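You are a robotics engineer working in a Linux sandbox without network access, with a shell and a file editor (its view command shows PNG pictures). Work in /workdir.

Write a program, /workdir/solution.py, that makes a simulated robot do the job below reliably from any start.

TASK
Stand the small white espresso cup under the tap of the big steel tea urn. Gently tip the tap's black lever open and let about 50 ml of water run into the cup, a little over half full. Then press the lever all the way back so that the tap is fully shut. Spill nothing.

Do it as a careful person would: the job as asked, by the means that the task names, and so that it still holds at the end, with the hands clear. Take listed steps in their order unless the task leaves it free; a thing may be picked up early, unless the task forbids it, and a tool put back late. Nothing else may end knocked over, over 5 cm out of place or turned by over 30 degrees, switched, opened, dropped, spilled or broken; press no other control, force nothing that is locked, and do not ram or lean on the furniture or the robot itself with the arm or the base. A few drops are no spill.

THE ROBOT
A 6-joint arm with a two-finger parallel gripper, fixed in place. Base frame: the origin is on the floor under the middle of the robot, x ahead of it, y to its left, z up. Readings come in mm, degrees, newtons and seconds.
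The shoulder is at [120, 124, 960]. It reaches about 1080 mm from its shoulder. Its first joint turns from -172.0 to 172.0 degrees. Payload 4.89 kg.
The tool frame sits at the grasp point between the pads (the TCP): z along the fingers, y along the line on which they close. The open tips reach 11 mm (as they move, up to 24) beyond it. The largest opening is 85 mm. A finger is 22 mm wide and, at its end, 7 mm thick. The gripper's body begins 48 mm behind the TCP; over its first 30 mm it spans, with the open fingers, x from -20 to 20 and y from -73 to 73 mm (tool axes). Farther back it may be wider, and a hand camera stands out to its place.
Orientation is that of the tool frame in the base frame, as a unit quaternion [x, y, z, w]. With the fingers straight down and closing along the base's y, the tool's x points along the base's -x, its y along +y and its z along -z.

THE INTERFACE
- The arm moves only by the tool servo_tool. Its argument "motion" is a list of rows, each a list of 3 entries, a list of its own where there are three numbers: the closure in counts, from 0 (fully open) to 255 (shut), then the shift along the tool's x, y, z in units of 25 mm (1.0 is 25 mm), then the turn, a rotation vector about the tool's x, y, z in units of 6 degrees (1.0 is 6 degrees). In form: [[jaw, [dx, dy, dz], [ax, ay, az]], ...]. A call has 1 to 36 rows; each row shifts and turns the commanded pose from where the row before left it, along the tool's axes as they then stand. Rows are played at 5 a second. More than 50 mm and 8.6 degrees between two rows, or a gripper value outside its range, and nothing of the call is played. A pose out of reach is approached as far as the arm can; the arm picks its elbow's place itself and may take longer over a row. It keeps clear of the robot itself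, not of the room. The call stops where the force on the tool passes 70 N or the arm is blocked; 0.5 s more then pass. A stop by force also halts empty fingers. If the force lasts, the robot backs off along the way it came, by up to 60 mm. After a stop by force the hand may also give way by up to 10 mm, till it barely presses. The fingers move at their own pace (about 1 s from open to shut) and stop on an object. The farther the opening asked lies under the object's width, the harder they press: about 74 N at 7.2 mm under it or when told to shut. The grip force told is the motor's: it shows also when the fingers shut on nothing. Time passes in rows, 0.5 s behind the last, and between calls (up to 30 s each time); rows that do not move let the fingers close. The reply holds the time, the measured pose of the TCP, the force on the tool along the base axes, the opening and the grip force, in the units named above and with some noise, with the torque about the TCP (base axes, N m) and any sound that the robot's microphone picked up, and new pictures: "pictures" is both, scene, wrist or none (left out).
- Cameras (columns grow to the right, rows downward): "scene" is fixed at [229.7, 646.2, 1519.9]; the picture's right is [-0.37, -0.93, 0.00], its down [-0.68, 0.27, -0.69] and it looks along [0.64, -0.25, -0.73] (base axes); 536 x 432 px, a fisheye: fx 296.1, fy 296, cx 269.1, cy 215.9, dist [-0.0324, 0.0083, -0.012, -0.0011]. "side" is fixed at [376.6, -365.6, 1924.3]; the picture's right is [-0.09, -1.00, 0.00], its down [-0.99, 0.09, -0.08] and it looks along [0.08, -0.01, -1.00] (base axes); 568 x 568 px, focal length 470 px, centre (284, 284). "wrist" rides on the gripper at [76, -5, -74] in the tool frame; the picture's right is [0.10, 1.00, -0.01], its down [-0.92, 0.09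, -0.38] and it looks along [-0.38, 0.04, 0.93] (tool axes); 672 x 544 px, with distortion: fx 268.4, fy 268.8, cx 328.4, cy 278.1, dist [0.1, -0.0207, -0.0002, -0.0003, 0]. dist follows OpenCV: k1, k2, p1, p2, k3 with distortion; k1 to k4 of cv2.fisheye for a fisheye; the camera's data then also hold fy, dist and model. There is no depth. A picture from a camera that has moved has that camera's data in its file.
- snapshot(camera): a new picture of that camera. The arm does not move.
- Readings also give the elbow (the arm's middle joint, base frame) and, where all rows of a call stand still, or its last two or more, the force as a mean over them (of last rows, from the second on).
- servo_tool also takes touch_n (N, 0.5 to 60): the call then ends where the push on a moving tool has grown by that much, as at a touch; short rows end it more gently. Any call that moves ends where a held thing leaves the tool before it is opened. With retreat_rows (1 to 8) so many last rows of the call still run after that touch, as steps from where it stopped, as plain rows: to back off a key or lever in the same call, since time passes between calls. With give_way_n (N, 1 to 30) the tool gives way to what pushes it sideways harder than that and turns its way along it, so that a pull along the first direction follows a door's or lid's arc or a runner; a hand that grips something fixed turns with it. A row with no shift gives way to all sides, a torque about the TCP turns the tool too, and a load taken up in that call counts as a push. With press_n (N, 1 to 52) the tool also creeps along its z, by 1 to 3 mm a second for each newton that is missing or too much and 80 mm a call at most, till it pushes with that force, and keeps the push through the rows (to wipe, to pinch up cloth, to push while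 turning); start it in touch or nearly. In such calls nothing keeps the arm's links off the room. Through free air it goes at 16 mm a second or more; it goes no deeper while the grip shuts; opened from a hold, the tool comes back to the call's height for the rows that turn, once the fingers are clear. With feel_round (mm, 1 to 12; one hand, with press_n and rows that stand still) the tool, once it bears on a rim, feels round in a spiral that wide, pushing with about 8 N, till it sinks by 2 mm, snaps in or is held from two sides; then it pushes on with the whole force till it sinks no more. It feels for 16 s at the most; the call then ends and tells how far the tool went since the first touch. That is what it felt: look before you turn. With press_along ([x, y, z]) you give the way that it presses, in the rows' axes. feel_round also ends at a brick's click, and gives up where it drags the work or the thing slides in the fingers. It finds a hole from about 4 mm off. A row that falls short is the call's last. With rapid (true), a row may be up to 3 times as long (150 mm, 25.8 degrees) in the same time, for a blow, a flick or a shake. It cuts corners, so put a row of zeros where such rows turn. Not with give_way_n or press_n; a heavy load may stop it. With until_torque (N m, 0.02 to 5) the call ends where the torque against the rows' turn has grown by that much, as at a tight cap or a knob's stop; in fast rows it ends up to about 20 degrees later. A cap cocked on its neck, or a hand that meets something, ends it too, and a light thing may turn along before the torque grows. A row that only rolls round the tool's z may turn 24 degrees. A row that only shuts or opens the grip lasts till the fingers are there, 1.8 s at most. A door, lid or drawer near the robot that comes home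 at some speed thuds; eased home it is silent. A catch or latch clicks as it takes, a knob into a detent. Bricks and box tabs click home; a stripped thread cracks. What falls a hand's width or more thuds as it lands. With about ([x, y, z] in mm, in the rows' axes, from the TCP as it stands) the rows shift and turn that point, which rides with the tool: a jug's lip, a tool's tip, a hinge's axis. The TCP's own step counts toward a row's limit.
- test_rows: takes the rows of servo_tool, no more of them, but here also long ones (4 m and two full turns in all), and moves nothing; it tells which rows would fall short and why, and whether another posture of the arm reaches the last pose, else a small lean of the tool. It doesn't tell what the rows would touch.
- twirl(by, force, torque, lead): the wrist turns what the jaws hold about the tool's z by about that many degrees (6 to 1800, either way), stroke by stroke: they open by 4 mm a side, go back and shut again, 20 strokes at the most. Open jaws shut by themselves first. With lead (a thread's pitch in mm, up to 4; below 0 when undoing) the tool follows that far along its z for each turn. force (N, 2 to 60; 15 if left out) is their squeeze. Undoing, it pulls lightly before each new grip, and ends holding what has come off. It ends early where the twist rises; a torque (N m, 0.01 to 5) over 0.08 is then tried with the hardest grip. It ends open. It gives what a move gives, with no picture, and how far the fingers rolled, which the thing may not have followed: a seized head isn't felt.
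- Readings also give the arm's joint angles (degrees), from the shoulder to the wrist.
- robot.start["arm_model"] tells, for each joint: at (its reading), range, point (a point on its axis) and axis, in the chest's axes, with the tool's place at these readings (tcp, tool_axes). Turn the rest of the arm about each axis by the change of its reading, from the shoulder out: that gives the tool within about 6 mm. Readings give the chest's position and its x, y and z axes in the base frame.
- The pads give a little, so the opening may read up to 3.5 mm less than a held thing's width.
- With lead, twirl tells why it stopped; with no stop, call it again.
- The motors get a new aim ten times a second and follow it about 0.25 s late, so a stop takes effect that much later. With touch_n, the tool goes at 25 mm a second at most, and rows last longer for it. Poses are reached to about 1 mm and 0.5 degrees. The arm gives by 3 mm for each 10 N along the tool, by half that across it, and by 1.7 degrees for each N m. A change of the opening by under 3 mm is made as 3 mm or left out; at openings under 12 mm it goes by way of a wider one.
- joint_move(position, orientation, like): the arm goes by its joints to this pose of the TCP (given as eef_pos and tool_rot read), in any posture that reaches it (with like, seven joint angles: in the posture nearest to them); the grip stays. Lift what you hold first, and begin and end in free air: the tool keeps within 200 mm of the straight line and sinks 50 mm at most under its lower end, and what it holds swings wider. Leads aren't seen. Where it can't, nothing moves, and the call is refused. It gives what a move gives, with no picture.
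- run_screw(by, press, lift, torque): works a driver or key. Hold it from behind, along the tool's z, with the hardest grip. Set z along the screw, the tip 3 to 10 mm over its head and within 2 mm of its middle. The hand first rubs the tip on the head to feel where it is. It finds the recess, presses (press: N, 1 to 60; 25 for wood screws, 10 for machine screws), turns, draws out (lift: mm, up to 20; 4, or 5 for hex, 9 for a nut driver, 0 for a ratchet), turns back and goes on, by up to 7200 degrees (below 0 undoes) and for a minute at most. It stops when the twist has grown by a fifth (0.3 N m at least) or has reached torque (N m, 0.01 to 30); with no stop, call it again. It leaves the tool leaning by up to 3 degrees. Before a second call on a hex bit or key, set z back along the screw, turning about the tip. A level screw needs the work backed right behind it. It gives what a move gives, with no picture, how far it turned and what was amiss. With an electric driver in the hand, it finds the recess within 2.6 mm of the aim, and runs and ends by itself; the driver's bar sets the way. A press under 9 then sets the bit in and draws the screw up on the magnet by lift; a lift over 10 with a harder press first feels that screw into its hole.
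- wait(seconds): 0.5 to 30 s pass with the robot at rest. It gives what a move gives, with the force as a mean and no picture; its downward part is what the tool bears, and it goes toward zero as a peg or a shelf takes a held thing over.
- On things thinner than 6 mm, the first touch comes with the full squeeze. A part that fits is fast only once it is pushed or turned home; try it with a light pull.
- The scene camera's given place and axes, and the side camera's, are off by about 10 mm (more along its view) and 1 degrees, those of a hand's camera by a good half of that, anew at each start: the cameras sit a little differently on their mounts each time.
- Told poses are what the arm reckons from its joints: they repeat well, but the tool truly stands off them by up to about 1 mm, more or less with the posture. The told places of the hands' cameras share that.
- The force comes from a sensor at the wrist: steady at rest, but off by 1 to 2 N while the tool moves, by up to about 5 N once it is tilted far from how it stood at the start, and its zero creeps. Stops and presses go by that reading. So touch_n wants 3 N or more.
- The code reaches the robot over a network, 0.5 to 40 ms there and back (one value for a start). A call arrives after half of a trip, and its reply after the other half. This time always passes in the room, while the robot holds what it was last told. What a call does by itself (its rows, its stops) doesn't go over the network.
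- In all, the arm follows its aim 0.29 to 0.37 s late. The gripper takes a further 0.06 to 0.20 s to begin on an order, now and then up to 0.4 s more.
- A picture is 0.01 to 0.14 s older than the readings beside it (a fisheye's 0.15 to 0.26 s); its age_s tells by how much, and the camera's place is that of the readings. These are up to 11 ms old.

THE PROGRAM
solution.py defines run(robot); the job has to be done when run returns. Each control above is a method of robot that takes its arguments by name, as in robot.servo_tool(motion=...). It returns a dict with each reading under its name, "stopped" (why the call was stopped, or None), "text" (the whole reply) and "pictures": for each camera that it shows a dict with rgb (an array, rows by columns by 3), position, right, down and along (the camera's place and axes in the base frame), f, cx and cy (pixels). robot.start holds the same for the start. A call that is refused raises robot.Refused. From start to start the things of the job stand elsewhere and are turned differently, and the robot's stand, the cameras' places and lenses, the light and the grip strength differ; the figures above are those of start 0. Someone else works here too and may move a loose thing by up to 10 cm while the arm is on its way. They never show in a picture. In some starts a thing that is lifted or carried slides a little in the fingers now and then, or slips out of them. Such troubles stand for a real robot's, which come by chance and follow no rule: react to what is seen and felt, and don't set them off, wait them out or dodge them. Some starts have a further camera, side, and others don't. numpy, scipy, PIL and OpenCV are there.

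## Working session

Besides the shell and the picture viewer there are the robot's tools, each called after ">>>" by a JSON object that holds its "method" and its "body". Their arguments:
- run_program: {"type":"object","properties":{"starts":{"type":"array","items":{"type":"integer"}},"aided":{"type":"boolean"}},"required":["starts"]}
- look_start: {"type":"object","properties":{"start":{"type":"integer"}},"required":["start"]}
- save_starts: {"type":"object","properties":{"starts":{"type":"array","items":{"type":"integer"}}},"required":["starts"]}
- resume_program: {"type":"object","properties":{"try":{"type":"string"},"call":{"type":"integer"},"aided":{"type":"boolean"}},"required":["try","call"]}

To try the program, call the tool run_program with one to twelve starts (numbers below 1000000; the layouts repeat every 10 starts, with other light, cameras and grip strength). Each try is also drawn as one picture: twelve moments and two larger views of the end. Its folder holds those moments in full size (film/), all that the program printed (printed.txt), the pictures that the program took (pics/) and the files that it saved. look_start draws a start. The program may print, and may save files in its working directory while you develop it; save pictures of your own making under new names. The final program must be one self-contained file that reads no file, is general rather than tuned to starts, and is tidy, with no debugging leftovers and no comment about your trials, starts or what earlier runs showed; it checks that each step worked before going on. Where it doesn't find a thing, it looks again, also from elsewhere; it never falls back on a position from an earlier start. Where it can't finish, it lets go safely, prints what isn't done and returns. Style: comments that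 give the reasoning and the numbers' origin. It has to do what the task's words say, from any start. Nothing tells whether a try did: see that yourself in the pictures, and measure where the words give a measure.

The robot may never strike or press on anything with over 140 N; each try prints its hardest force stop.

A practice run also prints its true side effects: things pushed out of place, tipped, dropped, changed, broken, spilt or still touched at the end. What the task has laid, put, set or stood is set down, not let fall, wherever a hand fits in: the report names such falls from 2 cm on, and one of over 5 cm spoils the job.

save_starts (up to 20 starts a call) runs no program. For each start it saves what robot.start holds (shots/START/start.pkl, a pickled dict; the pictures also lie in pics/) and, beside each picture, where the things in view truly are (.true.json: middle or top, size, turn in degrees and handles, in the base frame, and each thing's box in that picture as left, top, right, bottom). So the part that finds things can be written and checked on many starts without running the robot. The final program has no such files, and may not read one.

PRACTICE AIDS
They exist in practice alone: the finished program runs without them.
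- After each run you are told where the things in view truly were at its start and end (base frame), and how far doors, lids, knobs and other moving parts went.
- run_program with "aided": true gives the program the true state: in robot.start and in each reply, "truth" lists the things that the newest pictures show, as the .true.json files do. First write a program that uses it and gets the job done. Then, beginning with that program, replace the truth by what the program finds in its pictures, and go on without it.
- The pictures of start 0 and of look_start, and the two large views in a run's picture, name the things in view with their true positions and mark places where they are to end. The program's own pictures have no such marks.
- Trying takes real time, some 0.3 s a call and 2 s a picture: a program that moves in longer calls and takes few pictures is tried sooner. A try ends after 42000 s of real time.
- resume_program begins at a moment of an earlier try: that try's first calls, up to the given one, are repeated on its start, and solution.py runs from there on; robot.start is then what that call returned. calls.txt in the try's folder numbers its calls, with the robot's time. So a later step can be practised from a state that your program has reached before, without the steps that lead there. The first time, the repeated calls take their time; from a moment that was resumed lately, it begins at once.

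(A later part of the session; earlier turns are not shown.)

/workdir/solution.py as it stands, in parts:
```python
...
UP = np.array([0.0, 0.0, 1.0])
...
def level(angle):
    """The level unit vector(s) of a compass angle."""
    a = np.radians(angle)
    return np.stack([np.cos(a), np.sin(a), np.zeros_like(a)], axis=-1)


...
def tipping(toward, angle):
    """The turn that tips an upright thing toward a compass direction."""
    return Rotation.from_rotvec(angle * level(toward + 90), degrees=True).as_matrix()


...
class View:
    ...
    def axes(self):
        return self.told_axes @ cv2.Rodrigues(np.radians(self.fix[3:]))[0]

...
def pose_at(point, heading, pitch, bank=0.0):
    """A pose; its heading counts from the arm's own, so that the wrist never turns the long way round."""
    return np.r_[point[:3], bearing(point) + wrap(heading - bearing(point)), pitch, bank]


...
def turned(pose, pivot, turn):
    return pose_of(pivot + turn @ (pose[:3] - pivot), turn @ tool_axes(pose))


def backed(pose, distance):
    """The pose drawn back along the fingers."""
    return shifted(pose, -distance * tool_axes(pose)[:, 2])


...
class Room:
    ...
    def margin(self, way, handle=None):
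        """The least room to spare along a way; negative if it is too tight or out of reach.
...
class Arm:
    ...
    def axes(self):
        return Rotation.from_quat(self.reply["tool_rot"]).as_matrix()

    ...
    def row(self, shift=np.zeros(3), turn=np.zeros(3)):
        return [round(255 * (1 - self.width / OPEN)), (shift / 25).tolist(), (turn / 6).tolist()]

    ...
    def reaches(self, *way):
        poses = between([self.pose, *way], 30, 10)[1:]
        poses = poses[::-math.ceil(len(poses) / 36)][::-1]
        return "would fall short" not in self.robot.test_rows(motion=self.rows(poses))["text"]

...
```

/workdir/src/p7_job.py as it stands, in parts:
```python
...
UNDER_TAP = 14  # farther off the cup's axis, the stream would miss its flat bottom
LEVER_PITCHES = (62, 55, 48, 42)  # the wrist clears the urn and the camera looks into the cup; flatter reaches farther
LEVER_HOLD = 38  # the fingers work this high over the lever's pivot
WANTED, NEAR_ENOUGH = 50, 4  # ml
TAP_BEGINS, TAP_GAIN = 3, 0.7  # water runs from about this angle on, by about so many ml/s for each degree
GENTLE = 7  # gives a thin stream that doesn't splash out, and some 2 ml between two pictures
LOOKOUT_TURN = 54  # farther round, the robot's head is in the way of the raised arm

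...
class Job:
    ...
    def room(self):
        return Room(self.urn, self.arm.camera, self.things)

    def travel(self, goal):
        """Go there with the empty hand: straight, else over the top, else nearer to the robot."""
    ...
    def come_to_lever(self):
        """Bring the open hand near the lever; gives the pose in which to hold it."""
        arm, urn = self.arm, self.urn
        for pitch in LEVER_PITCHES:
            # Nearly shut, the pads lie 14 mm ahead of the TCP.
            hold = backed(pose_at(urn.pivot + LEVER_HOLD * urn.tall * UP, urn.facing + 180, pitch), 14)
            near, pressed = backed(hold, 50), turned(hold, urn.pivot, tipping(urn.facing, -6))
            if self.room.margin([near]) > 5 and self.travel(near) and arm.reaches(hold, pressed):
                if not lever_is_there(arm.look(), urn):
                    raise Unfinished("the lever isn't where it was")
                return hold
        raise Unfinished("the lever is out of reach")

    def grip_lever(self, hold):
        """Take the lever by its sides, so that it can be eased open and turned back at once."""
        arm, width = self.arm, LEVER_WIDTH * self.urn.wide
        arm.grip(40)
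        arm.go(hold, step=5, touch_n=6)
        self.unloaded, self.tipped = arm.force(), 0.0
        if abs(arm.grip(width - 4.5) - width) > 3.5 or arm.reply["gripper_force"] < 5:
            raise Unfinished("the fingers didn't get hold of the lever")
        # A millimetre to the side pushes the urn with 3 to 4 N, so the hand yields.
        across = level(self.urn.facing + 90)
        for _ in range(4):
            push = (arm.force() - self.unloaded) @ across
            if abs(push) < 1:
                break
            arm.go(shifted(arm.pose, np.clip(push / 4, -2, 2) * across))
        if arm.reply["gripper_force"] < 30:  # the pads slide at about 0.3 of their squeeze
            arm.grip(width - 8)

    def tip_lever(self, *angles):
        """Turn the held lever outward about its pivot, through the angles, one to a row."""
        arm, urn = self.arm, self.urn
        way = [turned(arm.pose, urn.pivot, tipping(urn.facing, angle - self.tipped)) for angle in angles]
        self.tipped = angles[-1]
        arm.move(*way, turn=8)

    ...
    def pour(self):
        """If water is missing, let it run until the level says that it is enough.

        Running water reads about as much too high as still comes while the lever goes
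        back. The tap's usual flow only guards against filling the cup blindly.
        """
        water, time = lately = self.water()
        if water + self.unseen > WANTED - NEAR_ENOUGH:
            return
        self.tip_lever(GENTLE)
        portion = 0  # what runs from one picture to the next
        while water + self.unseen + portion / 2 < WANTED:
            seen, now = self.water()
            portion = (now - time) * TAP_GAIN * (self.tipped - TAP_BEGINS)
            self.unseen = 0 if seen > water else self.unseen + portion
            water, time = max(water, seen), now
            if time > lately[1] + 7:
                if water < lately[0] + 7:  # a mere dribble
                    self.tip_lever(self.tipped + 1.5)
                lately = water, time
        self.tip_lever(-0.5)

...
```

```bash
cd /workdir && cat src/p1_view.py src/p2_urn.py src/p3_cup.py src/p6_water.py
```

```text
# ---------------------------------------------------------------- pictures

MOUNT_DOUBT = np.array([4, 4, 7, 0.4, 0.4, 0.4])  # how far off the camera's mount is told
GRAIN = 0.008  # in log brightness: what the smoothed noise of a picture stays under


class View:
    """One wrist picture with the camera's pose.

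    `fix` is the correction of the camera's mount (shift, then turn, in its own
    axes). All views share that array, so calibrating improves earlier ones too.
    """

    def __init__(self, picture, fix, hand_mask=None):
        self.rgb = picture["rgb"]
        self.told_place = np.array(picture["position"], float)
        self.told_axes = np.column_stack([picture[k] for k in ("right", "down", "along")])
        self.focal = np.array([picture["f"], picture.get("fy", picture["f"])])
        self.middle = np.array([picture["cx"], picture["cy"]])
        self.dist = np.array(picture.get("dist", np.zeros(5)), float)
        self.fix = fix
        self.hand = np.zeros(self.rgb.shape[:2], bool) if hand_mask is None else hand_mask
        # In log brightness a contrast doesn't depend on the exposure; the offset
        # keeps the grain in black parts from counting as contrast.
        colour = cv2.GaussianBlur(np.log(self.rgb.astype(np.float32) + 12), (0, 0), 0.7)
        self.grey, self.redness = colour.mean(axis=2), colour[..., 0] - colour[..., 2]

    @property
    def place(self):
        return self.told_place + self.told_axes @ self.fix[:3]

    @property
    def axes(self):
        return self.told_axes @ cv2.Rodrigues(np.radians(self.fix[3:]))[0]

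    def project(self, points):
        """Pixels of base-frame points; far off the picture for points out of view."""
        q = (points - self.place) @ self.axes
        depth = np.maximum(q[..., 2], 1e-3)
        x, y = q[..., 0] / depth, q[..., 1] / depth
        r2 = x * x + y * y
        k1, k2, p1, p2, k3 = self.dist
        gain = 1 + r2 * (k1 + r2 * (k2 + r2 * k3))
        bent = np.stack([x * gain + 2 * p1 * x * y + p2 * (r2 + 2 * x * x),
                         y * gain + 2 * p2 * x * y + p1 * (r2 + 2 * y * y)], axis=-1)
        # Beyond about 56 degrees off the axis the lens polynomial folds back.
        return np.where((r2 < 2.2)[..., None], bent * self.focal + self.middle, -1e3)

    def rays(self, pixels):
        """Unit rays of pixels, in the camera's axes."""
        bent = ((pixels - self.middle) / self.focal).reshape(-1, 1, 2)
        flat = cv2.undistortPoints(bent, np.eye(3), self.dist).reshape(pixels.shape)
        return unit(np.concatenate([flat, np.ones_like(flat[..., :1])], axis=-1))

    def at(self, pixels, image=None):
        """Values of a one-channel image; NaN off the picture or behind the hand."""
        image = self.grey if image is None else image
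        shown = np.where(self.hand, np.float32(np.nan), image)
        where = [pixels[..., 1].ravel(), pixels[..., 0].ravel()]
        return ndimage.map_coordinates(shown, where, order=1, cval=np.nan).reshape(pixels.shape[:-1])

    def sample(self, points, image=None):
        return self.at(self.project(points), image)


def hand_mask(view, place, axes):
    """The pixels that the open gripper covers, for a camera so mounted on the tool."""
    rows, columns = np.indices(view.grey.shape, dtype=float)
    rays = view.rays(np.stack([columns, rows], axis=-1)) @ axes.T
    mask = np.zeros(view.grey.shape, bool)
    for x in (-18, -11, -5, 0, 5, 11, 18):  # cut the gripper in planes across its width
        reach = (x - place[0]) / np.minimum(rays[..., 0], -1e-3)
        y, z = np.abs(place[1] + reach * rays[..., 1]), place[2] + reach * rays[..., 2]
        if abs(x) <= 11:
            mask |= (y > 41) & (y < 53) & (z < 12) & (z > -45)  # fingers
        mask |= (y < 76) & (z < -30) & (z > -140) & ((y > 75 + z) | (z < -48))  # links, palm
    return ndimage.binary_dilation(mask, iterations=8)


def mean_of_seen(values, axis, least=1):
    """The mean without the NaNs; divided by `least` where fewer than that are seen."""
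    return np.nansum(values, axis) / np.maximum(np.isfinite(values).sum(axis), least)


def calibrate(views):
    """Correct the camera's mount, which is told some 5 mm and half a degree off.

    Two rays to one feature of the room meet only if the mount is right.
    """
    sift = cv2.SIFT_create(nfeatures=700, contrastThreshold=0.015)
    features = []
    for view in views:
        grey = cv2.cvtColor(view.rgb, cv2.COLOR_RGB2GRAY)
        points, marks = sift.detectAndCompute(grey, (~view.hand).astype(np.uint8))
        if len(points) > 10:
            # OpenCV's SIFT tells places a quarter pixel too far right and down.
            features.append((view, view.rays(np.array([p.pt for p in points]) - 0.25), marks))

    def misses(a, rays_a, b, rays_b):
        """How far the rays pass each other, in pixels."""
        base = unit(b.place - a.place)
        ra, rb = rays_a @ a.axes.T, rays_b @ b.axes.T
        na, nb = np.cross(base, ra), np.cross(base, rb)
        return a.focal[0] * (na * rb).sum(1) / np.sqrt((na ** 2 + nb ** 2).sum(1))

    pairs = []
    for (a, rays_a, marks_a), (b, rays_b, marks_b) in itertools.combinations(features, 2):
        found = [(m.queryIdx, m.trainIdx) for m, n in cv2.BFMatcher().knnMatch(marks_a, marks_b, 2)
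                 if m.distance < 0.75 * n.distance]
        if len(found) >= 5 and np.linalg.norm(b.place - a.place) > 30:
            i, j = np.transpose(found)
            near = np.abs(misses(a, rays_a[i], b, rays_b[j])) < 6
            pairs.append((a, rays_a[i[near]], b, rays_b[j[near]]))
    fix = views[0].fix

    def residuals(x):
        fix[:] = x
        return np.concatenate([soften(misses(*pair) / 0.5) for pair in pairs] + [x / MOUNT_DOUBT])

    fix[:] = least_squares(residuals, fix.copy(), x_scale=MOUNT_DOUBT).x
    return sum(len(p[1]) for p in pairs)


def soften(r):
    """Residuals reshaped so that least squares on them is Cauchy's robust fit."""
    return np.sign(r) * np.sqrt(np.log1p(r * r))


def find_edges(view, points, along, brighter, reach):
    """Look across an outline for its edge, up to `reach` pixels to each side.

    The outline has `points`, its directions `along` there, and vectors that point
    to its `brighter` side (zero if either side may be). Gives the edge's pixels,
    the outline's normals in the picture and the edge's steepness (0 if unseen).
    """
    pixels = view.project(points)
    normals = unit((view.project(points + 0.1 * along) - pixels)[:, ::-1] * [1, -1] + 1e-9)
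    side = np.sign(((view.project(points + 0.1 * brighter) - pixels) * normals).sum(1))[:, None]
    steps = np.arange(-reach - 1, reach + 1.01, 0.25)
    values = view.at(pixels[:, None] + steps[:, None] * normals[:, None])
    slope = (values[:, 8:] - values[:, :-8]) / 2
    slope = np.nan_to_num(np.where(side == 0, np.abs(slope), slope * side))
    steps = steps[4:-4]
    peaks = np.where(slope == ndimage.maximum_filter1d(slope, 5, axis=1), slope, 0)
    peaks[:, [0, -1]] = 0
    best = np.argmax(peaks * np.exp(-0.5 * (steps / reach) ** 2), axis=1)
    steepness = peaks[np.arange(len(best)), best]
    return pixels + steps[best, None] * normals, normals, np.where(np.isfinite(values).all(1), steepness, np.nan)


def fit_outline(views, outline, start, doubt, reaches, clear_edge, with_mount=False):
    """Move a thing's figures until its outline lies on the edges in all views.

    outline(figures, view) gives what find_edges takes; `doubt` is how far each
    figure may be from `start`; an edge counts fully from the steepness
    `clear_edge` on. Gives the figures and, for each view, the share of the
    outline that lies within a pixel of an edge.
    """
    fix, count = views[0].fix, len(start)
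    if with_mount:
        start, doubt = np.r_[start, fix], np.r_[doubt, MOUNT_DOUBT * with_mount]
    x = start = np.array(start, float)

    def offsets(x):
        if with_mount:
            fix[:] = x[count:]
        return [((view.project(outline(x[:count], view)[0]) - pixels) * normals).sum(1)
                for view, (pixels, normals, _) in zip(views, edges)]

    def residuals(x):
        return np.r_[soften(np.concatenate(offsets(x)) / noise) * np.concatenate(weights),
                     (x - start) / doubt]

    for reach in reaches:
        edges = [find_edges(view, *outline(x[:count], view), reach) for view in views]
        weights = [np.clip(np.nan_to_num(e[2]) / clear_edge, 0, 1) for e in edges]
        noise = max(0.6, reach / 4)
        x = least_squares(residuals, x, x_scale=doubt, ftol=1e-3).x
    shares = [np.mean(w * (np.abs(off) < 1)) for w, off in zip(weights, offsets(x))]
    return x[:count], np.array(shares)


def join(*pieces):
    """One outline from pieces (points, along, brighter)."""
    return [np.concatenate([np.broadcast_to(piece[k], piece[0].shape) for piece in pieces])
            for k in range(3)]


# ---------------------------------------------------------------- the urn

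# The urn's shape, measured in calibrated pictures; heights are over the counter.
# Its size is fitted anew each time, as one factor for widths and one for heights.
FOOT_RADIUS, FOOT_LOW, FOOT_HIGH = 113, 5, 95  # the black band under the steel
TAP_RADIUS = 156  # spout and lever share an upright axis this far from the urn's
SPOUT_RADIUS, SPOUT_LOW = 8.5, 101
PIVOT_HEIGHT, LEVER_TOP = 148, 198
LEVER_WIDTH, LEVER_THICKNESS, LEVER_ROUNDING = 17.5, 10.5, 3
URN_TOP = 440  # the knob of the lid


class Urn:
    """Figures: x, y, counter height, width factor, height factor, tap's compass angle, tap's radius."""

    def __init__(self, figures):
        self.figures = np.array(figures, float)
        self.foot = self.figures[:3]
        self.counter, self.wide, self.tall, self.facing, reach = self.figures[2:]
        self.out = level(self.facing)
        self.under_tap = self.foot + reach * self.wide * self.out
        self.pivot = self.under_tap + PIVOT_HEIGHT * self.tall * UP
        self.lever_top = self.under_tap + LEVER_TOP * self.tall * UP


def foot_outline(figures, view):
    """The black band's upper and lower edge and its two sides."""
    urn = Urn(figures)
    radius, sight = FOOT_RADIUS * urn.wide, view.place - urn.foot
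    front = compass(sight) + np.linspace(-62, 62, 24)
    graze = math.degrees(math.acos(min(1.0, radius / np.linalg.norm(sight[:2]))))
    heights = np.linspace(0.3, 0.9, 6) * FOOT_HIGH * urn.tall
    return join((ring(urn.foot, radius, front, FOOT_HIGH * urn.tall), level(front + 90), UP),
                (ring(urn.foot, radius - 1, front, FOOT_LOW * urn.tall), level(front + 90), -UP),
                *[(ring(urn.foot, radius, side, heights), UP, level(side))
                  for side in compass(sight) + np.array([-graze, graze])])


def lever_outline(figures, view):
    """The upright lever's two sides and its top, which are those of a rounded box."""
    urn = Urn(figures)
    sight = view.place - urn.lever_top
    turn, rise = math.radians(compass(sight) - urn.facing), math.asin(unit(sight)[2])
    flat_width, flat_depth = LEVER_WIDTH / 2 - LEVER_ROUNDING, LEVER_THICKNESS / 2 - LEVER_ROUNDING
    half = flat_width * abs(math.cos(turn)) + flat_depth * abs(math.sin(turn)) + LEVER_ROUNDING
    across = level(urn.facing + 90)
    far_edge = ring(urn.lever_top, -flat_depth - LEVER_ROUNDING * math.sin(rise), urn.facing,
                    LEVER_ROUNDING * (math.cos(rise) - 1))
    return join((far_edge + np.linspace(-4, 4, 4)[:, None] * across, across, UP),
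                *[(ring(urn.lever_top, half * urn.wide, side, -np.linspace(5, 32, 12)), UP, level(side))
                  for side in compass(sight) + np.array([-90, 90])])


def urn_outline(figures, view):
    """Foot, lever, and the chrome spout, which may be lighter or darker than what is behind it."""
    urn = Urn(figures)
    mouth = urn.under_tap + SPOUT_LOW * urn.tall * UP
    radius, sight = SPOUT_RADIUS * urn.wide, compass(view.place - mouth)
    front = sight + np.linspace(-40, 40, 5)
    return join(foot_outline(figures, view), lever_outline(figures, view),
                (ring(mouth, radius, front), level(front + 90), UP),
                *[(ring(mouth, radius, sight + side, np.linspace(2, 14, 5)), UP, 0 * UP)
                  for side in (-90, 90)])


def peaks_apart(scores, places, apart, count):
    """Indices of the best scores whose places are at least `apart` from each other."""
    scores, found = scores.copy(), []
    while len(found) < count and scores.max() > 0:
        found.append(int(np.argmax(scores)))
        scores[np.linalg.norm((places - places[found[-1]])[:, :2], axis=1) < apart] = 0
    return found


def places_in_reach(step, nearest, farthest):
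    """A level grid round the arm's first joint."""
    x, y = np.mgrid[-farthest:farthest:step, -farthest:farthest:step].reshape(2, -1)
    keep = (np.hypot(x, y) > nearest) & (np.hypot(x, y) < farthest) & (x > -0.4 * np.abs(y))
    return np.column_stack([x, y, np.zeros_like(x)])[keep].astype(float)


def urn_likeness(views, places):
    """About 1 where an urn stands: a black band between the lighter counter and tall, even steel."""
    def contrast(turns, inside, outside):
        """Between probes (radius, height) that are farther from the band's edge than the search is coarse."""
        dark, light = [view.sample(ring(here, radius, sight + turns, height)) for radius, height in (inside, outside)]
        return mean_of_seen(np.clip(light - dark, -0.3, 1), 1, len(turns) / 2)

    scores, front = np.full((len(views), len(places)), np.nan), np.linspace(-40, 40, 4)
    for view, score in zip(views, scores):
        seen = np.isfinite(view.sample(places))
        here = places[seen, None]
        sight = compass(view.place - here)
        over = contrast(front, (FOOT_RADIUS, 72), (FOOT_RADIUS, 122))
        under = contrast(front, (FOOT_RADIUS, 30), (FOOT_RADIUS + 30, 0))
        beside = contrast([-80, 80], (FOOT_RADIUS - 25, 25), (FOOT_RADIUS + 28, 25))
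        steel = [view.sample(ring(here, FOOT_RADIUS, sight + front, height)) for height in (122, 210, 270, 330)]
        uneven = mean_of_seen(np.minimum(np.abs(np.diff(steel, axis=0)), 0.6), (0, 2))
        score[seen] = np.minimum(over, under) * (1 + 0.3 * beside - uneven)
    return mean_of_seen(scores, 0, least=2)


def search_urn(views):
    """The likeliest urn, or None. Likeness times the share of the outline is over 0.5 for an urn, else under 0.25."""
    heights = np.arange(760, 1061, 20)  # tables to high counters
    places = (places_in_reach(20, 500, 1300)[:, None] + heights[:, None] * UP).reshape(-1, 3)
    fits = [fit_foot(views, places[index]) for index in peaks_apart(urn_likeness(views, places), places, 150, 6)]
    score, urn = max([(share * urn_likeness(views, urn.foot[None])[0], urn) for urn, share in fits],
                     key=first_of, default=(0, None))
    return urn if score > 0.38 else None


def fit_foot(views, foot):
    """An urn whose black band fits the views, and the share of the band's outline that was found."""
    seeing = [view for view in views if np.isfinite(view.sample(foot + 50 * UP))] or views
    figures, shares = fit_outline(seeing, foot_outline, [*foot, 1, 1, 0, TAP_RADIUS],
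                                  [30, 30, 30, 0.03, 0.03, 1, 1], (14, 10, 6, 3, 2), 0.05)
    return Urn(figures), shares.mean()


def search_lever(views, urn):
    """The urn turned so that its lever lies on a dark upright bar, and that bar's contrast."""
    facings = np.arange(0, 360, 0.5)[:, None]
    heights = np.linspace(PIVOT_HEIGHT + 16, LEVER_TOP - 6, 4) * urn.tall
    bars = ring(urn.foot, TAP_RADIUS * urn.wide, facings, heights)
    scores = []
    for view in views:
        sight = compass(view.place - bars)
        left, inner_left, inner_right, right = [view.sample(ring(bars, r, sight + 90)) for r in (-15, -3, 3, 15)]
        contrast = np.clip(np.minimum(left, right) - np.maximum(inner_left, inner_right), -0.2, 0.5)
        scores.append(np.where(np.abs(wrap(sight - facings)) < 100, contrast, np.nan))
    scores = mean_of_seen(np.array(scores), (0, 2), least=3 * len(heights))
    best = np.argmax(ndimage.gaussian_filter1d(scores, 2, mode="wrap"))
    return Urn([*urn.figures[:5], facings[best, 0], TAP_RADIUS]), scores[best]


def fit_urn(views, urn):
    """The urn fitted closely, and the share of its outline that was found in each view."""
    doubt = [10, 10, 10, 0.03, 0.03, 4, 4]
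    figures, _ = fit_outline(views, urn_outline, urn.figures, doubt, (10, 6, 3), 0.05)
    figures, shares = fit_outline(views, urn_outline, figures, doubt, (3, 2), 0.05, with_mount=0.3)
    return Urn(figures), shares


def lever_is_there(view, urn):
    """Whether a close view shows the lever's edges within a few mm of where they should be."""
    steepness = find_edges(view, *lever_outline(urn.figures, view), 8)[2]
    return np.mean(steepness < 0.06) < 0.3


# ---------------------------------------------------------------- the cup

# Measured in calibrated pictures; the width is fitted anew each time.
RIM_RADIUS, MOUTH_RADIUS, BOTTOM_RADIUS, CUP_HEIGHT = 30.7, 27.0, 18.0, 54
LEANING = 16  # the heavy handle gives the cup a second rest: leaning on it by this much
CLEAR_RIM = 0.7  # spot_rim gives a rim 1.3 to 2.4, and anything else about 0


def edge_lines(grey):
    """The edges' directions as complex numbers of the doubled angle, which drops their sign.

    A white cup on a white counter has faint edges of either sign, so all that are
    clearer than the grain count alike.
    """
    slope = ndimage.gaussian_filter(grey, 0.8, (1, 0)) + 1j * ndimage.gaussian_filter(grey, 0.8, (0, 1))
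    return slope ** 2 / (np.abs(np.nan_to_num(slope)) ** 2 + GRAIN ** 2)


def roundness(views, middle, tilt, reach):
    """Places in a plane through `middle`, and how well the views' edges run round a rim at each."""
    step = 2.5
    x, y = np.mgrid[-reach - 40:reach + 40:step, -reach - 40:reach + 40:step]
    places = middle + np.stack([x, y, 0 * x], axis=-1) @ tilt.T
    x, y = np.mgrid[-16:17, -16:17] * step
    band = np.exp(-0.5 * ((np.hypot(x, y) - MOUTH_RADIUS - 1) / 2.5) ** 2)
    circle = band * np.exp(-2j * np.arctan2(y, x)) / band.sum()
    scores = []
    for view in views:
        lines = edge_lines(view.sample(places))
        seen = fftconvolve(np.isfinite(lines), np.abs(circle), "same") > 0.9
        steep = unit(view.place - places) @ tilt[:, 2] > 0.35
        scores.append(np.where(seen & steep, fftconvolve(np.nan_to_num(lines), circle, "same").real, np.nan))
    return places.reshape(-1, 3), mean_of_seen(np.array(scores), 0, least=2).ravel()


def search_cups(views, urn):
    """Likely middles of the rim, best first, with their scores."""
    places, scores = roundness(views, urn.under_tap + CUP_HEIGHT * UP, np.eye(3), 760)
    return [(scores[i], places[i]) for i in peaks_apart(scores, places, 60, 4)]


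def spot_rim(view, rim, tilt):
    """The rim within 8 mm of `rim`, in the plane so tilted: its middle, width factor and score.

    The rim's two edges are easily mixed up, so all places and sizes are tried. The
    sharp edge is the outer one on the far side and the inner one on the near side.
    """
    step, reach = 0.5, 16
    x, y = np.mgrid[-80 - reach:81 + reach, -80 - reach:81 + reach] * step
    offsets = np.stack([x, y, 0 * x], axis=-1)
    radius, points, outward = np.hypot(x, y), rim + offsets @ tilt.T, level(compass(offsets)) @ tilt.T
    slope = np.nan_to_num(view.sample(points + 0.6 * outward) - view.sample(points - 0.6 * outward))
    edges = np.log1p(np.abs(slope) / 0.02)
    near = outward @ level(compass(view.place - rim))
    inner = (slice(reach, -reach),) * 2

    def along(image, weights):
        return fftconvolve(image, weights[inner][::-1, ::-1], "valid")

    best = (None, None, -np.inf)
    for wide in np.arange(0.88, 1.121, 0.01):
        within, mouth, outer, beyond = [band / band.sum() for band in (
            np.exp(-0.5 * ((radius / wide - r) / 0.6) ** 2)
            for r in (MOUTH_RADIUS - 3.5, MOUTH_RADIUS, RIM_RADIUS, RIM_RADIUS + 3.5))]
        scores = (along(edges * np.sign(slope), mouth * (1 + 0.7 * near))
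                  + along(edges, outer * (1 - 0.7 * near) - within - beyond))
        i, j = np.unravel_index(np.argmax(scores), scores.shape)
        if scores[i, j] > best[2]:
            best = (rim + step * tilt @ [i - reach, j - reach, 0], wide, scores[i, j])
    return best


def find_handle(views, rim, axes, angles):
    """That of the angles, in the cup's axes, at which edges run along the handle's loop, and its score."""
    arc = np.radians(np.linspace(90, -90, 9))  # an 8 mm tube: two bars, joined by a half circle
    reach, height = np.r_[36, 43, 46.5 + 15.5 * np.cos(arc), 43, 36], 15.5 * np.r_[1, 1, np.sin(arc), -1, -1] - 22.5
    loops = rim + ring(0, reach, angles[:, None], height) @ axes.T
    body = rim + ring(0, [RIM_RADIUS + 2, BOTTOM_RADIUS + 6], np.arange(0, 360, 15)[:, None],
                      [0, -CUP_HEIGHT]).reshape(-1, 3) @ axes.T
    scores = []
    for view in views:
        hidden = cv2.fillConvexPoly(np.zeros(view.grey.shape), cv2.convexHull(view.project(body).astype(np.int32)), 1)
        lines = edge_lines(view.grey) * (1 - hidden)
        across = unit(np.cross(np.gradient(loops, axis=1), loops - view.place))
        normal = unit(np.gradient(view.project(loops), axis=1) + 1e-9) @ [1, -1j]
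        scores += [(view.sample(loops + side * across, lines) / normal ** 2).real for side in (-4, 4)]
    scores = ndimage.gaussian_filter1d(np.nan_to_num(scores).mean(axis=(0, 2)), 1, mode="wrap")
    return angles[np.argmax(scores)], scores.max()


def fit_cup(views, rim, toward=0, lean=0):
    """The cup, taken to lean that way by that much, where the sight lines to its rim cross."""
    expected, tilt = rim[2], tipping(toward, lean)
    for _ in range(3):
        spots, wides, scores = map(np.array, zip(*[spot_rim(view, rim, tilt) for view in views]))
        sights = unit(spots - [view.place for view in views])

        def misses(middle):
            return np.cross(middle - spots, sights)

        rim = least_squares(lambda m: np.r_[misses(m).ravel() / 0.5, (m[2] - expected) / 3], rim).x
    around = 40 if lean else 180
    handle, handle_score = find_handle(views, rim, wides.mean() * tilt, toward + np.arange(-around, around, 2.0))
    fits = scores.min() > CLEAR_RIM and np.abs(misses(rim)).max() < 2.5 and abs(rim[2] - expected) < 10
    return SimpleNamespace(rim=rim, wide=wides.mean(), handle=handle, toward=toward, lean=lean,
                           score=scores.mean() + handle_score, fits=fits)


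def fit_tilt(views, rim):
    """The rim's middle, and the way and angle by which it leans, that show it most clearly."""
    coarse = []
    for toward, rise in itertools.product(range(0, 360, 10), (-3, 3, 9)):
        places, scores = roundness(views, rim + rise * UP, tipping(toward, LEANING), 25)
        coarse.append((scores.max(), places[np.argmax(scores)], toward))
    _, rim, toward = max(coarse, key=first_of)
    around = np.array([[10, 0], [-7, 3], [-7, -3]]) + [toward, LEANING]
    fine = minimize(lambda tilt: -sum(spot_rim(view, rim, tipping(*tilt))[2] for view in views), around[0],
                    method="Nelder-Mead", options={"initial_simplex": around, "maxfev": 24})
    return rim, *fine.x


def measure_cup(views, rim):
    """The cup near `rim`, standing or leaning, whichever fits better; None if the views don't agree on it."""
    standing, leaning = fit_cup(views, rim), fit_cup(views, *fit_tilt(views, rim))
    cup = leaning if leaning.lean > LEANING / 2 and leaning.score > standing.score else standing
    return cup if cup.fits else None


# ---------------------------------------------------------------- the water

CUP_FLOOR = 4.5  # the bottom's thickness; the cone above it holds about 86 ml
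WATER_TINT = 0.06  # by this much, in log brightness, water is less red than blue against the dry wall


def water_in(view, cup, counter):
    """The ml in the cup, from the water's edge on its far wall; None if the cup isn't in its place."""
    rim, _, score = spot_rim(view, cup.rim, np.eye(3))
    if score < CLEAR_RIM:
        return None
    step, span, inside = 0.25, 12, rim[2] - counter - CUP_FLOOR
    heights = np.arange(0, inside - 1, step)[:, None]
    radii = cup.wide * np.interp(heights, [0, inside], [BOTTOM_RADIUS, MOUTH_RADIUS])
    beside_stream = compass(rim - view.place) + np.r_[-50:-9:2, 10:51:2]
    redness = mean_of_seen(view.sample(ring(rim, radii, beside_stream, heights - inside), view.redness), 1)
    rises = redness[span:] - redness[:-span]
    if rises.max() < WATER_TINT / 4:
        return 0.0
    return math.pi * np.sum(radii[:np.argmax(rises) + span // 2] ** 2) * step / 1000
```

```bash
cd /workdir && cat dev/tail.py dev/lib.py dev/sub.py dev/lg.sh dev/mkpour.py dev/t31.py dev/series.py; ls runs | tail -20
```

```text
# ---- dev tail
import pickle,traceback
np.set_printoptions(precision=1,suppress=True,linewidth=200)
LOG=open('log.txt','w'); JOB=[]; POURS=[]
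def log(*a): print(*a,file=LOG); LOG.flush()
def _fmt(r):
    if isinstance(r,SimpleNamespace) and hasattr(r,'way'): return f"plan m {r.margin:.1f} c {r.cost:.1f} handle {r.handle} appr {r.approach[0]} way {[p for p in r.way]}"
    if isinstance(r,list): return f'[{len(r)}]'
    if isinstance(r,tuple): return str(np.array(r))
    return str(r)
def _wrap(cls,name):
    f=getattr(cls,name)
    def g(self,*a,**k):
        if cls is Job and not JOB: JOB.append(self)
        try: r=f(self,*a,**k)
        except BaseException as e: log(name,'RAISED',repr(e)); raise
        j=JOB[0]; x=''
        if name=='find_cup': x=f"{j.cup.rim} w {j.cup.wide:.2f} h {j.cup.handle} lean {j.cup.lean} s {j.cup.score:.2f} off {np.linalg.norm((j.cup.rim-j.urn.under_tap)[:2]):.1f}"
        if name=='find_urn': x=f"{j.urn.pivot} {j.urn.figures[2]:.1f} {j.urn.wide:.3f} {j.urn.tall:.3f}"
        log(f"== {j.arm.reply['t']} v{len(j.arm.views)}",name,_fmt(r),x); return r
    setattr(cls,name,g)
for n in 'find_urn inspect_urn find_cup cup_has_stayed begin_plan grip_cup let_go work_tap water press_shut stand_cup draw_water stand_clear'.split(): _wrap(Job,n)
class Spy:
    def __init__(s,robot): s.r=robot; s.start=robot.start; s.Refused=robot.Refused; s.n=0; s.aided='truth' in robot.start
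    def __getattr__(s,name):
        def f(**k):
            s.n+=1; j=JOB and JOB[0]; mine='pictures' in k
            if s.aided and name=='servo_tool' and j and j.things is not None and ('touch_n' in k or j.arm.width!=OPEN) and j.unloaded is None: k.setdefault('pictures','wrist')
            r=getattr(s.r,name)(**k)
            if mine: POURS.append(r)
            c=[(t['centre'],t['yaw'],t['tilt'],t['foot_top_z']) for t in r.get('truth',[]) if t['name']=='espresso cup']+[t['now'] for t in r.get('truth',[]) if 'lever' in t['name']]
            if name in('servo_tool','wait'):
                log(s.n,r['t'],len(k.get('motion',[])),(r['stopped'] or '')[:90],r['eef_pos'],r['ft_force'],r['width'],r['gripper_force'],c if 'pictures' in k else '',*[l for l in r['text'].split('\n') if 'sound' in l or 'heard' in l])
            elif name=='snapshot': log(s.n,'snap',c)
            elif 'fall short' in r['text'] and 'would fall' in r['text']: log(s.n,'test',r['text'][:200].replace('\n',' '))
            return r
        return f
_run=run
def run(robot):
    try: _run(Spy(robot))
    except Exception: log(traceback.format_exc()); raise
    finally:
        j=JOB[0]; a=j.arm
        for v in a.views: v.redness=v.grey=None
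        pickle.dump(dict(fix=a.fix,urn=j.urn and j.urn.figures,cup=j.cup and vars(j.cup),views=[vars(v) for v in a.views],pour=[('pour',r) for r in POURS],camera=a.camera),open('d.pkl','wb'))
import sys,glob,pickle,time
sys.path.insert(0,'dev')
from data import runs,layouts
from show import grid
exec(compile(''.join(open(f).read() for f in sorted(glob.glob('src/p*.py'))),'ALL','exec'))
np.set_printoptions(precision=2,suppress=True,linewidth=220)
LAY=layouts()
def load(d):
    L=pickle.load(open(d+'/log.pkl','rb')); fix=np.zeros(6); r=L[0][1]
    v=View(r['pictures']['wrist'],fix); R=Rotation.from_quat(r['tool_rot']).as_matrix()
    m=hand_mask(v,R.T@(v.place-r['eef_pos']),R.T@v.axes)
    V=[]
    for tag,r in L:
        v=View(r['pictures']['wrist'],fix,m); v.tag=tag; v.reply=r; V.append(v)
    def remask():
        v=V[0]; r=L[0][1]; m[:]=hand_mask(v,R.T@(v.place-r['eef_pos']),R.T@v.axes)
    V[0].remask=remask
    return V,LAY[int(d.split('start')[-1])%10]
def overlay(v,pts,centre,half=60,s=4,gain=True):
    c=np.round(v.project(np.asarray(centre,float))).astype(int)
    M=np.array([[s,0,s*(half-c[0])],[0,s,s*(half-c[1])]],float)
    im=cv2.warpAffine(np.ascontiguousarray(v.rgb[:,:,::-1]),M,(2*half*s,2*half*s),flags=cv2.INTER_CUBIC)
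    if gain: im=np.clip(im*(250/max(np.percentile(im,99.5),1)),0,255).astype(np.uint8)
    for p in v.project(np.asarray(pts,float).reshape(-1,3)):
        q=M@[p[0],p[1],1]; cv2.circle(im,(int(round(q[0])),int(round(q[1]))),1,(0,0,255),-1)
    return np.ascontiguousarray(im[::-1,::-1])

def calib(d,V):
    import os
    f='dev/cache/'+d.replace('/','_')+'.npy'
    if os.path.exists(f): V[0].fix[:]=np.load(f)
    else: calibrate([v for v in V if v.reply.get('width',85)>80][:16]); np.save(f,V[0].fix)
    V[0].remask()

def load2(d):
    D=pickle.load(open(d+'/d.pkl','rb')); V=[]
    for w in D['views']:
        v=View.__new__(View); v.__dict__.update(w)
        v.colour=cv2.GaussianBlur(np.log(v.rgb.astype(np.float32)+12),(0,0),0.7); v.grey=v.colour.mean(axis=2); v.redness=v.colour[...,0]-v.colour[...,2]; v.colour=None; V.append(v)
    return D,V,Urn(D['urn']),LAY[int(d.split('start')[-1])%10]
def thumbs(V,idx,sc=0.5,cols=5):
    ims=[]
    for k in idx:
        im=cv2.resize(V[k].rgb[::-1,::-1,::-1],None,fx=sc,fy=sc,interpolation=cv2.INTER_AREA); cv2.putText(im,str(k),(3,15),0,.5,(0,0,255)); ims.append(im)
    return ims
def sub(p,*pairs):
    s=open(p).read()
    for a,b in pairs:
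        assert s.count(a)==1,(p,a,s.count(a)); s=s.replace(a,b)
    open(p,'w').write(s)
#!/bin/bash
# usage: lg.sh run from to
awk "/$2/{f=1} /$3/{if(f){print; exit}} f" runs/$1/log.txt | grep -v snap | sed 's/stopped in row \([0-9]*\): the force on the tool changed by as much as was asked; the command[a-z ]*/TOUCH\1 /; s/array//g; s/  */ /g; s/\.0\([],]\)/\1/g' | cut -c1-${4:-200}
import sys,pickle,glob
d,prof=sys.argv[1],sys.argv[2]
D=pickle.load(open(f'runs/{d}/d.pkl','rb'))
s=''.join(open(f).read() for f in sorted(glob.glob('src/p*.py')))
s+=f'''
import pickle
def run(robot):
    j=Job(robot); a=j.arm; a.fix[:]={D['fix'].tolist()}; j.urn=Urn({D['urn'].tolist()})
    j.cup=SimpleNamespace(rim=np.array({D['cup']['rim'].tolist()}),wide={float(D['cup']['wide'])})
    a.width=LEVER_WIDTH*j.urn.wide-4.5; P=[]
    def w(n):
        for _ in range(n):
            x=j.water(); P.append(('pour',a.reply)); print(round(x[0]),a.reply['ft_force'][:2],end='; ')
    t=j.tip_lever; W=LEVER_WIDTH*j.urn.wide
    w(1)
    {prof}
    t(-1.5); w(1)
    pickle.dump(dict(fix=a.fix,urn=j.urn.figures,cup=vars(j.cup),pour=P),open('d.pkl','wb'))
'''
open('solution.py','w').write(s)
from lib import *
from t4 import ALL,turn
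from t7 import cam
done=set()
for d in ALL:
    k=int(d.split('start')[-1])%10
    if k in done: continue
    done.add(k)
    V,T=load(d); calib(d,V); u=turn(T); room=Room(u,cam(V)); out=[]
    for pitch in LEVER_PITCHES if k==5 else (62,):
      for askew in (-45,-30,-15,0,15,30,45):
        hold = backed(pose_at(u.pivot + LEVER_HOLD * u.tall * UP, u.facing + 180+askew, pitch), 14); out.append(room.margin([backed(hold,50),hold,turned(hold,u.pivot,tipping(u.facing,-5))]))
    print(d,round(wrap(u.facing+180-bearing(u.pivot))),round(np.linalg.norm((u.pivot-SHOULDER)[:2])),np.round(out).reshape(-1,7))
import sys,re,glob,numpy as np
np.set_printoptions(precision=1,suppress=True,linewidth=250)
for d in sys.argv[1:]:
    L=open(d+'/log.txt').read()
    W=np.array([[float(a),float(b)] for a,b in re.findall(r' water \[\s*([\d.]+)\s+([\d.]+)\s*\]',L)])
    if not len(W): print(d,'no water'); continue
    t=W[:,1]-W[0,1]; w=W[:,0]; n=np.argmax(np.r_[False,False,np.diff(t)[1:]>1.6]&(w>35)); ok=(w>15)&(np.arange(len(w))<n)
    q,b=np.polyfit(t[ok],w[ok],1)
    print(d[5:],re.findall(r'find_cup.*',L)[-1][13:],re.findall(r'find_urn None.*\] (\S+)',L)[-1],'\n   ',w[:5],w[n-2:n+2],f'q {q:.2f} t0 {-b/q:.1f} integral {q*(t[n-1]-1.1+0.7):.1f} final {w[-1]}')
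017_start20
017_start21
017_start22
017_start23
017_start24
018_start25
018_start26
018_start27
018_start28
018_start29
018_start32
019_start28
020_start28
021_start28
022_start28
023_start28
024_start28
025_start28
026_start28
027_start28
```

```bash
cd /workdir && python - <<'E'
from dev.sub import sub
sub('src/p7_job.py',
('''LEVER_PITCHES = (62, 55, 48, 42)  # the wrist clears the urn and the camera looks into the cup; flatter reaches farther
''','''# The hand's pitch and how far it is askew at the lever, best first. At 62 the wrist clears
# the urn and the camera looks deep into the cup; flatter or askew, the arm reaches farther.
LEVER_STANCES = sorted(itertools.product((62, 55, 48), (0, 15, -15, 30, -30)), key=lambda s: abs(s[1]) - 2 * s[0])
'''),
('''GENTLE = 7  # gives a thin stream that doesn't splash out, and some 2 ml between two pictures
''','''GENTLE = 7  # gives a thin stream, and some 2 ml between two pictures
# The lever's first angles over an empty cup, one to a row. Water sprays off a bottom
# that is barely wet, so a second of fuller flow first makes a pool of about 10 ml.
FIRST_FLOW = (1, 2.5, 10, 15, 15, 15, 15, 15, 11)
AFTER_RUN = 2  # the ml that the settled level reads more than the last picture with the tap open
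'''),
('''        for pitch in LEVER_PITCHES:
            # Nearly shut, the pads lie 14 mm ahead of the TCP.
            hold = backed(pose_at(urn.pivot + LEVER_HOLD * urn.tall * UP, urn.facing + 180, pitch), 14)
            near, pressed = backed(hold, 50), turned(hold, urn.pivot, tipping(urn.facing, -6))
            if self.room.margin([near]) > 5 and self.travel(near) and arm.reaches(hold, pressed):
''','''        for pitch, askew in LEVER_STANCES:
            # Nearly shut, the pads lie 14 mm ahead of the TCP.
            hold = backed(pose_at(urn.pivot + LEVER_HOLD * urn.tall * UP, urn.facing + 180 + askew, pitch), 14)
            near, pressed = backed(hold, 50), turned(hold, urn.pivot, tipping(urn.facing, -5))
            if self.room.margin([near, hold, pressed]) > 5 and self.travel(near) and arm.reaches(hold, pressed):
'''),
('''        across = level(self.urn.facing + 90)
        for _ in range(4):''','''        across = arm.axes[:, 1]
        for _ in range(4):'''),
('''        Running water reads about as much too high as still comes while the lever goes
        back. The tap's usual flow only guards against filling the cup blindly.
''','''        The tap's usual flow only guards against filling the cup blindly.
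'''),
('''        self.tip_lever(GENTLE)
        portion = 0  # what runs from one picture to the next
        while water + self.unseen + portion / 2 < WANTED:''','''        self.tip_lever(*(FIRST_FLOW if water + self.unseen < 5 else [TAP_BEGINS]), GENTLE)
        portion = 0  # what runs from one picture to the next
        while water + self.unseen + portion / 2 < WANTED - AFTER_RUN:'''),
)
E
cat src/p*.py dev/tail.py > solution.py && python -c "
import ast;ast.parse(open('solution.py').read())"; cat dev/t29.py dev/t26.py
```

```text
from lib import *
ims=[]
for a in sys.argv[1:]:
    d,k=(a+':-1').split(':')[:2]
    D=pickle.load(open(f'runs/{d}/d.pkl','rb')); u=Urn(D['urn']); rim=D['cup']['rim']
    x,y=np.mgrid[-130:75:1.,-260:260:1.]; P=u.under_tap+x[...,None]*u.out+y[...,None]*level(u.facing+90)
    A,B=[View(D['pour'][i][1]['pictures']['wrist'],D['fix']) for i in (0,int(k))]
    df=[ndimage.gaussian_filter(np.nan_to_num(B.sample(P,getattr(B,n))-A.sample(P,getattr(A,n))),1.2) for n in ('grey','redness')]
    df=[q-ndimage.median_filter(q[::4,::4],25).repeat(4,0).repeat(4,1)[:q.shape[0],:q.shape[1]] for q in df]
    im=np.clip(128+np.stack([df[0]*900-df[1]*1800,df[0]*900,df[0]*900+df[1]*1800],-1),0,255).astype(np.uint8)
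    cv2.putText(im,d,(3,15),0,.5,(0,0,255)); ims.append(im)
grid(ims,2)
from lib import *
ims=[]
for d in sys.argv[2:]:
    D=pickle.load(open(f'runs/{d}/d.pkl','rb')); u=Urn(D['urn']); rim=D['cup']['rim']
    for k in map(int,sys.argv[1].split(',')):
        r=D['pour'][k][1]; v=View(r['pictures']['wrist'],D['fix']); im=overlay(v,np.zeros((0,3)),rim-20*UP,80,2,False)
        cv2.putText(im,f"{d[4:]} {k} {r['t']-D['pour'][0][1]['t']:.1f}",(3,15),0,.5,(0,0,255)); ims.append(im)
grid(ims,len(sys.argv[1].split(',')))
```

>>> {"method": "run_program", "body": {"starts": [35,36,38,48,30,31,33,34], "aided": true}}

```text
start 35: the program ran to its end; ended at 921 s after 515 calls; force stops 0; side effects: none; picture: runs/028_start35/film.png
truly, at the start (base frame, mm): espresso cup middle [449.0, -478.0, 946.0], turned -43.0 degrees; teapot lid middle [80.0, -654.0, 1050.0], turned 156.0 degrees; teapot middle [84.0, -656.0, 978.0], turned 156.0 degrees
truly, at the end (base frame, mm): espresso cup middle [537.0, -775.0, 944.0], turned -58.0 degrees
truly, parts that move: tea urn tap lever turns from 0 (shut) to 60 (open) degrees: 0 at the start, 0 to 0 on the way, 0 at the end; tea urn heat dial turns from 180 (shut) to 0 (open) degrees: 180 at the start, 180 to 180 on the way, 180 at the end; tea top drawer slides from 0 (shut) to 412 (open) mm: 0 at the start, 0 to 0 on the way, 0 at the end; half cup button slides from 0 (shut) to 4 (open) mm: -0 at the start, -0 to -0 on the way, -0 at the end; vanilla syrup pump slides from 0 (shut) to 13 (open) mm: -0 at the start, -0 to -0 on the way, -0 at the end
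Not done: standing the cup under the tap and drawing the water; the espresso cup wasn't found.

start 36: the program ran to its end; ended at 218 s after 122 calls; force stops 0; side effects: none; picture: runs/028_start36/film.png
truly, at the start (base frame, mm): espresso cup middle [604.0, 32.0, 919.0], turned 73.0 degrees
truly, at the end (base frame, mm): espresso cup middle [714.0, 85.0, 919.0], turned 95.0 degrees; tea urn tap lever middle [718.0, 64.0, 1064.0], turned to 0.0 degrees (shut 0.0, open 60.0); urn lid middle [819.0, -54.0, 1298.0], turned -139.0 degrees
truly, parts that move: hot chocolate machine mains switch turns from 0 (shut) to 50 (open) degrees: -0 at the start, -0 to -0 on the way, -0 at the end; half cup button slides from 0 (shut) to 4 (open) mm: -0 at the start, -0 to -0 on the way, -0 at the end; hot chocolate button slides from 0 (shut) to 4 (open) mm: -0 at the start, -0 to -0 on the way, -0 at the end; tea urn tap lever turns from 0 (shut) to 60 (open) degrees: 0 at the start, 0 to 6.5 on the way, 0 at the end; tea urn heat dial turns from 180 (shut) to 0 (open) degrees: 180 at the start, 180 to 180 on the way, 180 at the end
Done: the cup holds about 47 ml, and the tap is shut.

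start 38: the program ran to its end; ended at 317 s after 162 calls; force stops 0; side effects: none; picture: runs/028_start38/film.png
truly, at the start (base frame, mm): espresso cup middle [673.0, -382.0, 911.0], turned 137.0 degrees
truly, at the end (base frame, mm): espresso cup middle [518.0, -639.0, 911.0], turned 83.0 degrees; teapot lid middle [252.0, -561.0, 1011.0], turned -146.0 degrees; teapot middle [255.0, -559.0, 942.0], turned -146.0 degrees
truly, parts that move: tea urn tap lever turns from 0 (shut) to 60 (open) degrees: 0 at the start, 0 to 7.2 on the way, 0 at the end; tea urn heat dial turns from 180 (shut) to 0 (open) degrees: 180 at the start, 180 to 180 on the way, 180 at the end; hot chocolate machine mains switch turns from 0 (shut) to 50 (open) degrees: -0 at the start, -0 to -0 on the way, -0 at the end; half cup button slides from 0 (shut) to 4 (open) mm: -0 at the start, -0 to -0 on the way, -0 at the end; tea top drawer slides from 0 (shut) to 392 (open) mm: 0 at the start, 0 to 0 on the way, 0 at the end
Done: the cup holds about 52 ml, and the tap is shut.

start 48: the program ran to its end; ended at 351 s after 190 calls; force stops 0; side effects: none; picture: runs/028_start48/film.png
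truly, at the start (base frame, mm): espresso cup middle [673.0, -382.0, 911.0], turned 137.0 degrees; teapot lid middle [252.0, -561.0, 1011.0], turned -146.0 degrees; teapot middle [255.0, -559.0, 942.0], turned -146.0 degrees
truly, at the end (base frame, mm): espresso cup middle [517.0, -641.0, 911.0], turned 84.0 degrees; teapot lid middle [252.0, -561.0, 1011.0], turned -146.0 degrees; teapot middle [255.0, -559.0, 942.0], turned -146.0 degrees
truly, parts that move: tea urn tap lever turns from 0 (shut) to 60 (open) degrees: 0 at the start, 0 to 7.1 on the way, 0 at the end; tea urn heat dial turns from 180 (shut) to 0 (open) degrees: 180 at the start, 180 to 180 on the way, 180 at the end; hot chocolate machine mains switch turns from 0 (shut) to 50 (open) degrees: -0 at the start, -0 to -0 on the way, -0 at the end; half cup button slides from 0 (shut) to 4 (open) mm: -0 at the start, -0 to -0 on the way, -0 at the end; tea top drawer slides from 0 (shut) to 392 (open) mm: 0 at the start, 0 to 0 on the way, 0 at the end
Done: the cup holds about 52 ml, and the tap is shut.

start 30: the program ran to its end; ended at 253 s after 128 calls; force stops 0; side effects: none; picture: runs/028_start30/film.png
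truly, at the start (base frame, mm): espresso cup middle [547.0, -543.0, 910.0], turned 75.0 degrees; teapot lid middle [249.0, -589.0, 1010.0], turned -154.0 degrees; teapot middle [252.0, -587.0, 941.0], turned -154.0 degrees; tea bag middle [-59.0, -660.0, 891.0]; teapot lid middle [185.0, -850.0, 1010.0], turned -77.0 degrees; tea bag middle [-57.0, -739.0, 891.0]; tea bag middle [-148.0, -663.0, 891.0]
truly, at the end (base frame, mm): espresso cup middle [496.0, -646.0, 910.0], turned 72.0 degrees; teapot lid middle [249.0, -589.0, 1010.0], turned -154.0 degrees; teapot middle [252.0, -587.0, 941.0], turned -154.0 degrees; tea urn tap lever middle [490.0, -666.0, 1053.0], turned to 0.0 degrees (shut 0.0, open 60.0)
truly, parts that move: tea urn tap lever turns from 0 (shut) to 60 (open) degrees: 0 at the start, 0 to 6.9 on the way, 0 at the end; tea urn heat dial turns from 180 (shut) to 0 (open) degrees: 180 at the start, 180 to 180 on the way, 180 at the end
Done: the cup holds about 50 ml, and the tap is shut.

start 31: the program ran to its end; ended at 342 s after 165 calls; force stops 0; side effects: none; picture: runs/028_start31/film.png
truly, at the start (base frame, mm): espresso cup middle [403.0, -411.0, 933.0], turned -138.0 degrees
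truly, at the end (base frame, mm): espresso cup middle [355.0, -709.0, 933.0], turned 123.0 degrees; teapot lid middle [141.0, -644.0, 1036.0], turned 160.0 degrees; tea urn tap lever middle [368.0, -728.0, 1081.0], turned to 0.0 degrees (shut 0.0, open 60.0)
truly, parts that move: tea urn tap lever turns from 0 (shut) to 60 (open) degrees: 0 at the start, 0 to 7.1 on the way, 0 at the end; tea urn heat dial turns from 180 (shut) to 0 (open) degrees: 180 at the start, 180 to 180 on the way, 180 at the end
Done: the cup holds about 48 ml, and the tap is shut.

start 33: the program ran to its end; ended at 268 s after 124 calls; force stops 0; side effects: none; picture: runs/028_start33/film.png
truly, at the start (base frame, mm): espresso cup middle [432.0, -300.0, 945.0], turned 39.0 degrees
truly, at the end (base frame, mm): espresso cup middle [557.0, -584.0, 945.0], turned 83.0 degrees; teapot lid middle [242.0, -588.0, 1049.0], turned 156.0 degrees; tea urn tap lever middle [555.0, -605.0, 1095.0], turned to 0.0 degrees (shut 0.0, open 60.0); teapot middle [245.0, -590.0, 978.0], turned 156.0 degrees
truly, parts that move: tea urn tap lever turns from 0 (shut) to 60 (open) degrees: 0 at the start, 0 to 7.5 on the way, 0 at the end; tea urn heat dial turns from 180 (shut) to 0 (open) degrees: 180 at the start, 180 to 180 on the way, 180 at the end
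Done: the cup holds about 52 ml, and the tap is shut.

start 34: the program ran to its end; ended at 292 s after 139 calls; force stops 0; side effects: none; picture: runs/028_start34/film.png
truly, at the start (base frame, mm): espresso cup middle [803.0, -338.0, 926.0], turned 58.0 degrees
truly, at the end (base frame, mm): espresso cup middle [517.0, -611.0, 926.0], turned 85.0 degrees; teapot lid middle [183.0, -589.0, 1028.0], turned 165.0 degrees; tea urn tap lever middle [517.0, -632.0, 1072.0], turned to 0.0 degrees (shut 0.0, open 60.0); teapot middle [186.0, -590.0, 958.0], turned 165.0 degrees
truly, parts that move: tea urn tap lever turns from 0 (shut) to 60 (open) degrees: 0 at the start, 0 to 6.2 on the way, 0 at the end; tea urn heat dial turns from 180 (shut) to 0 (open) degrees: 180 at the start, 180 to 180 on the way, 180 at the end; half cup button slides from 0 (shut) to 4 (open) mm: -0 at the start, -0 to -0 on the way, -0 at the end; hot chocolate button slides from 0 (shut) to 4 (open) mm: -0 at the start, -0 to -0 on the way, -0 at the end; tea top drawer slides from 0 (shut) to 400 (open) mm: 0 at the start, 0 to 0 on the way, 0 at the end
Done: the cup holds about 50 ml, and the tap is shut.
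```

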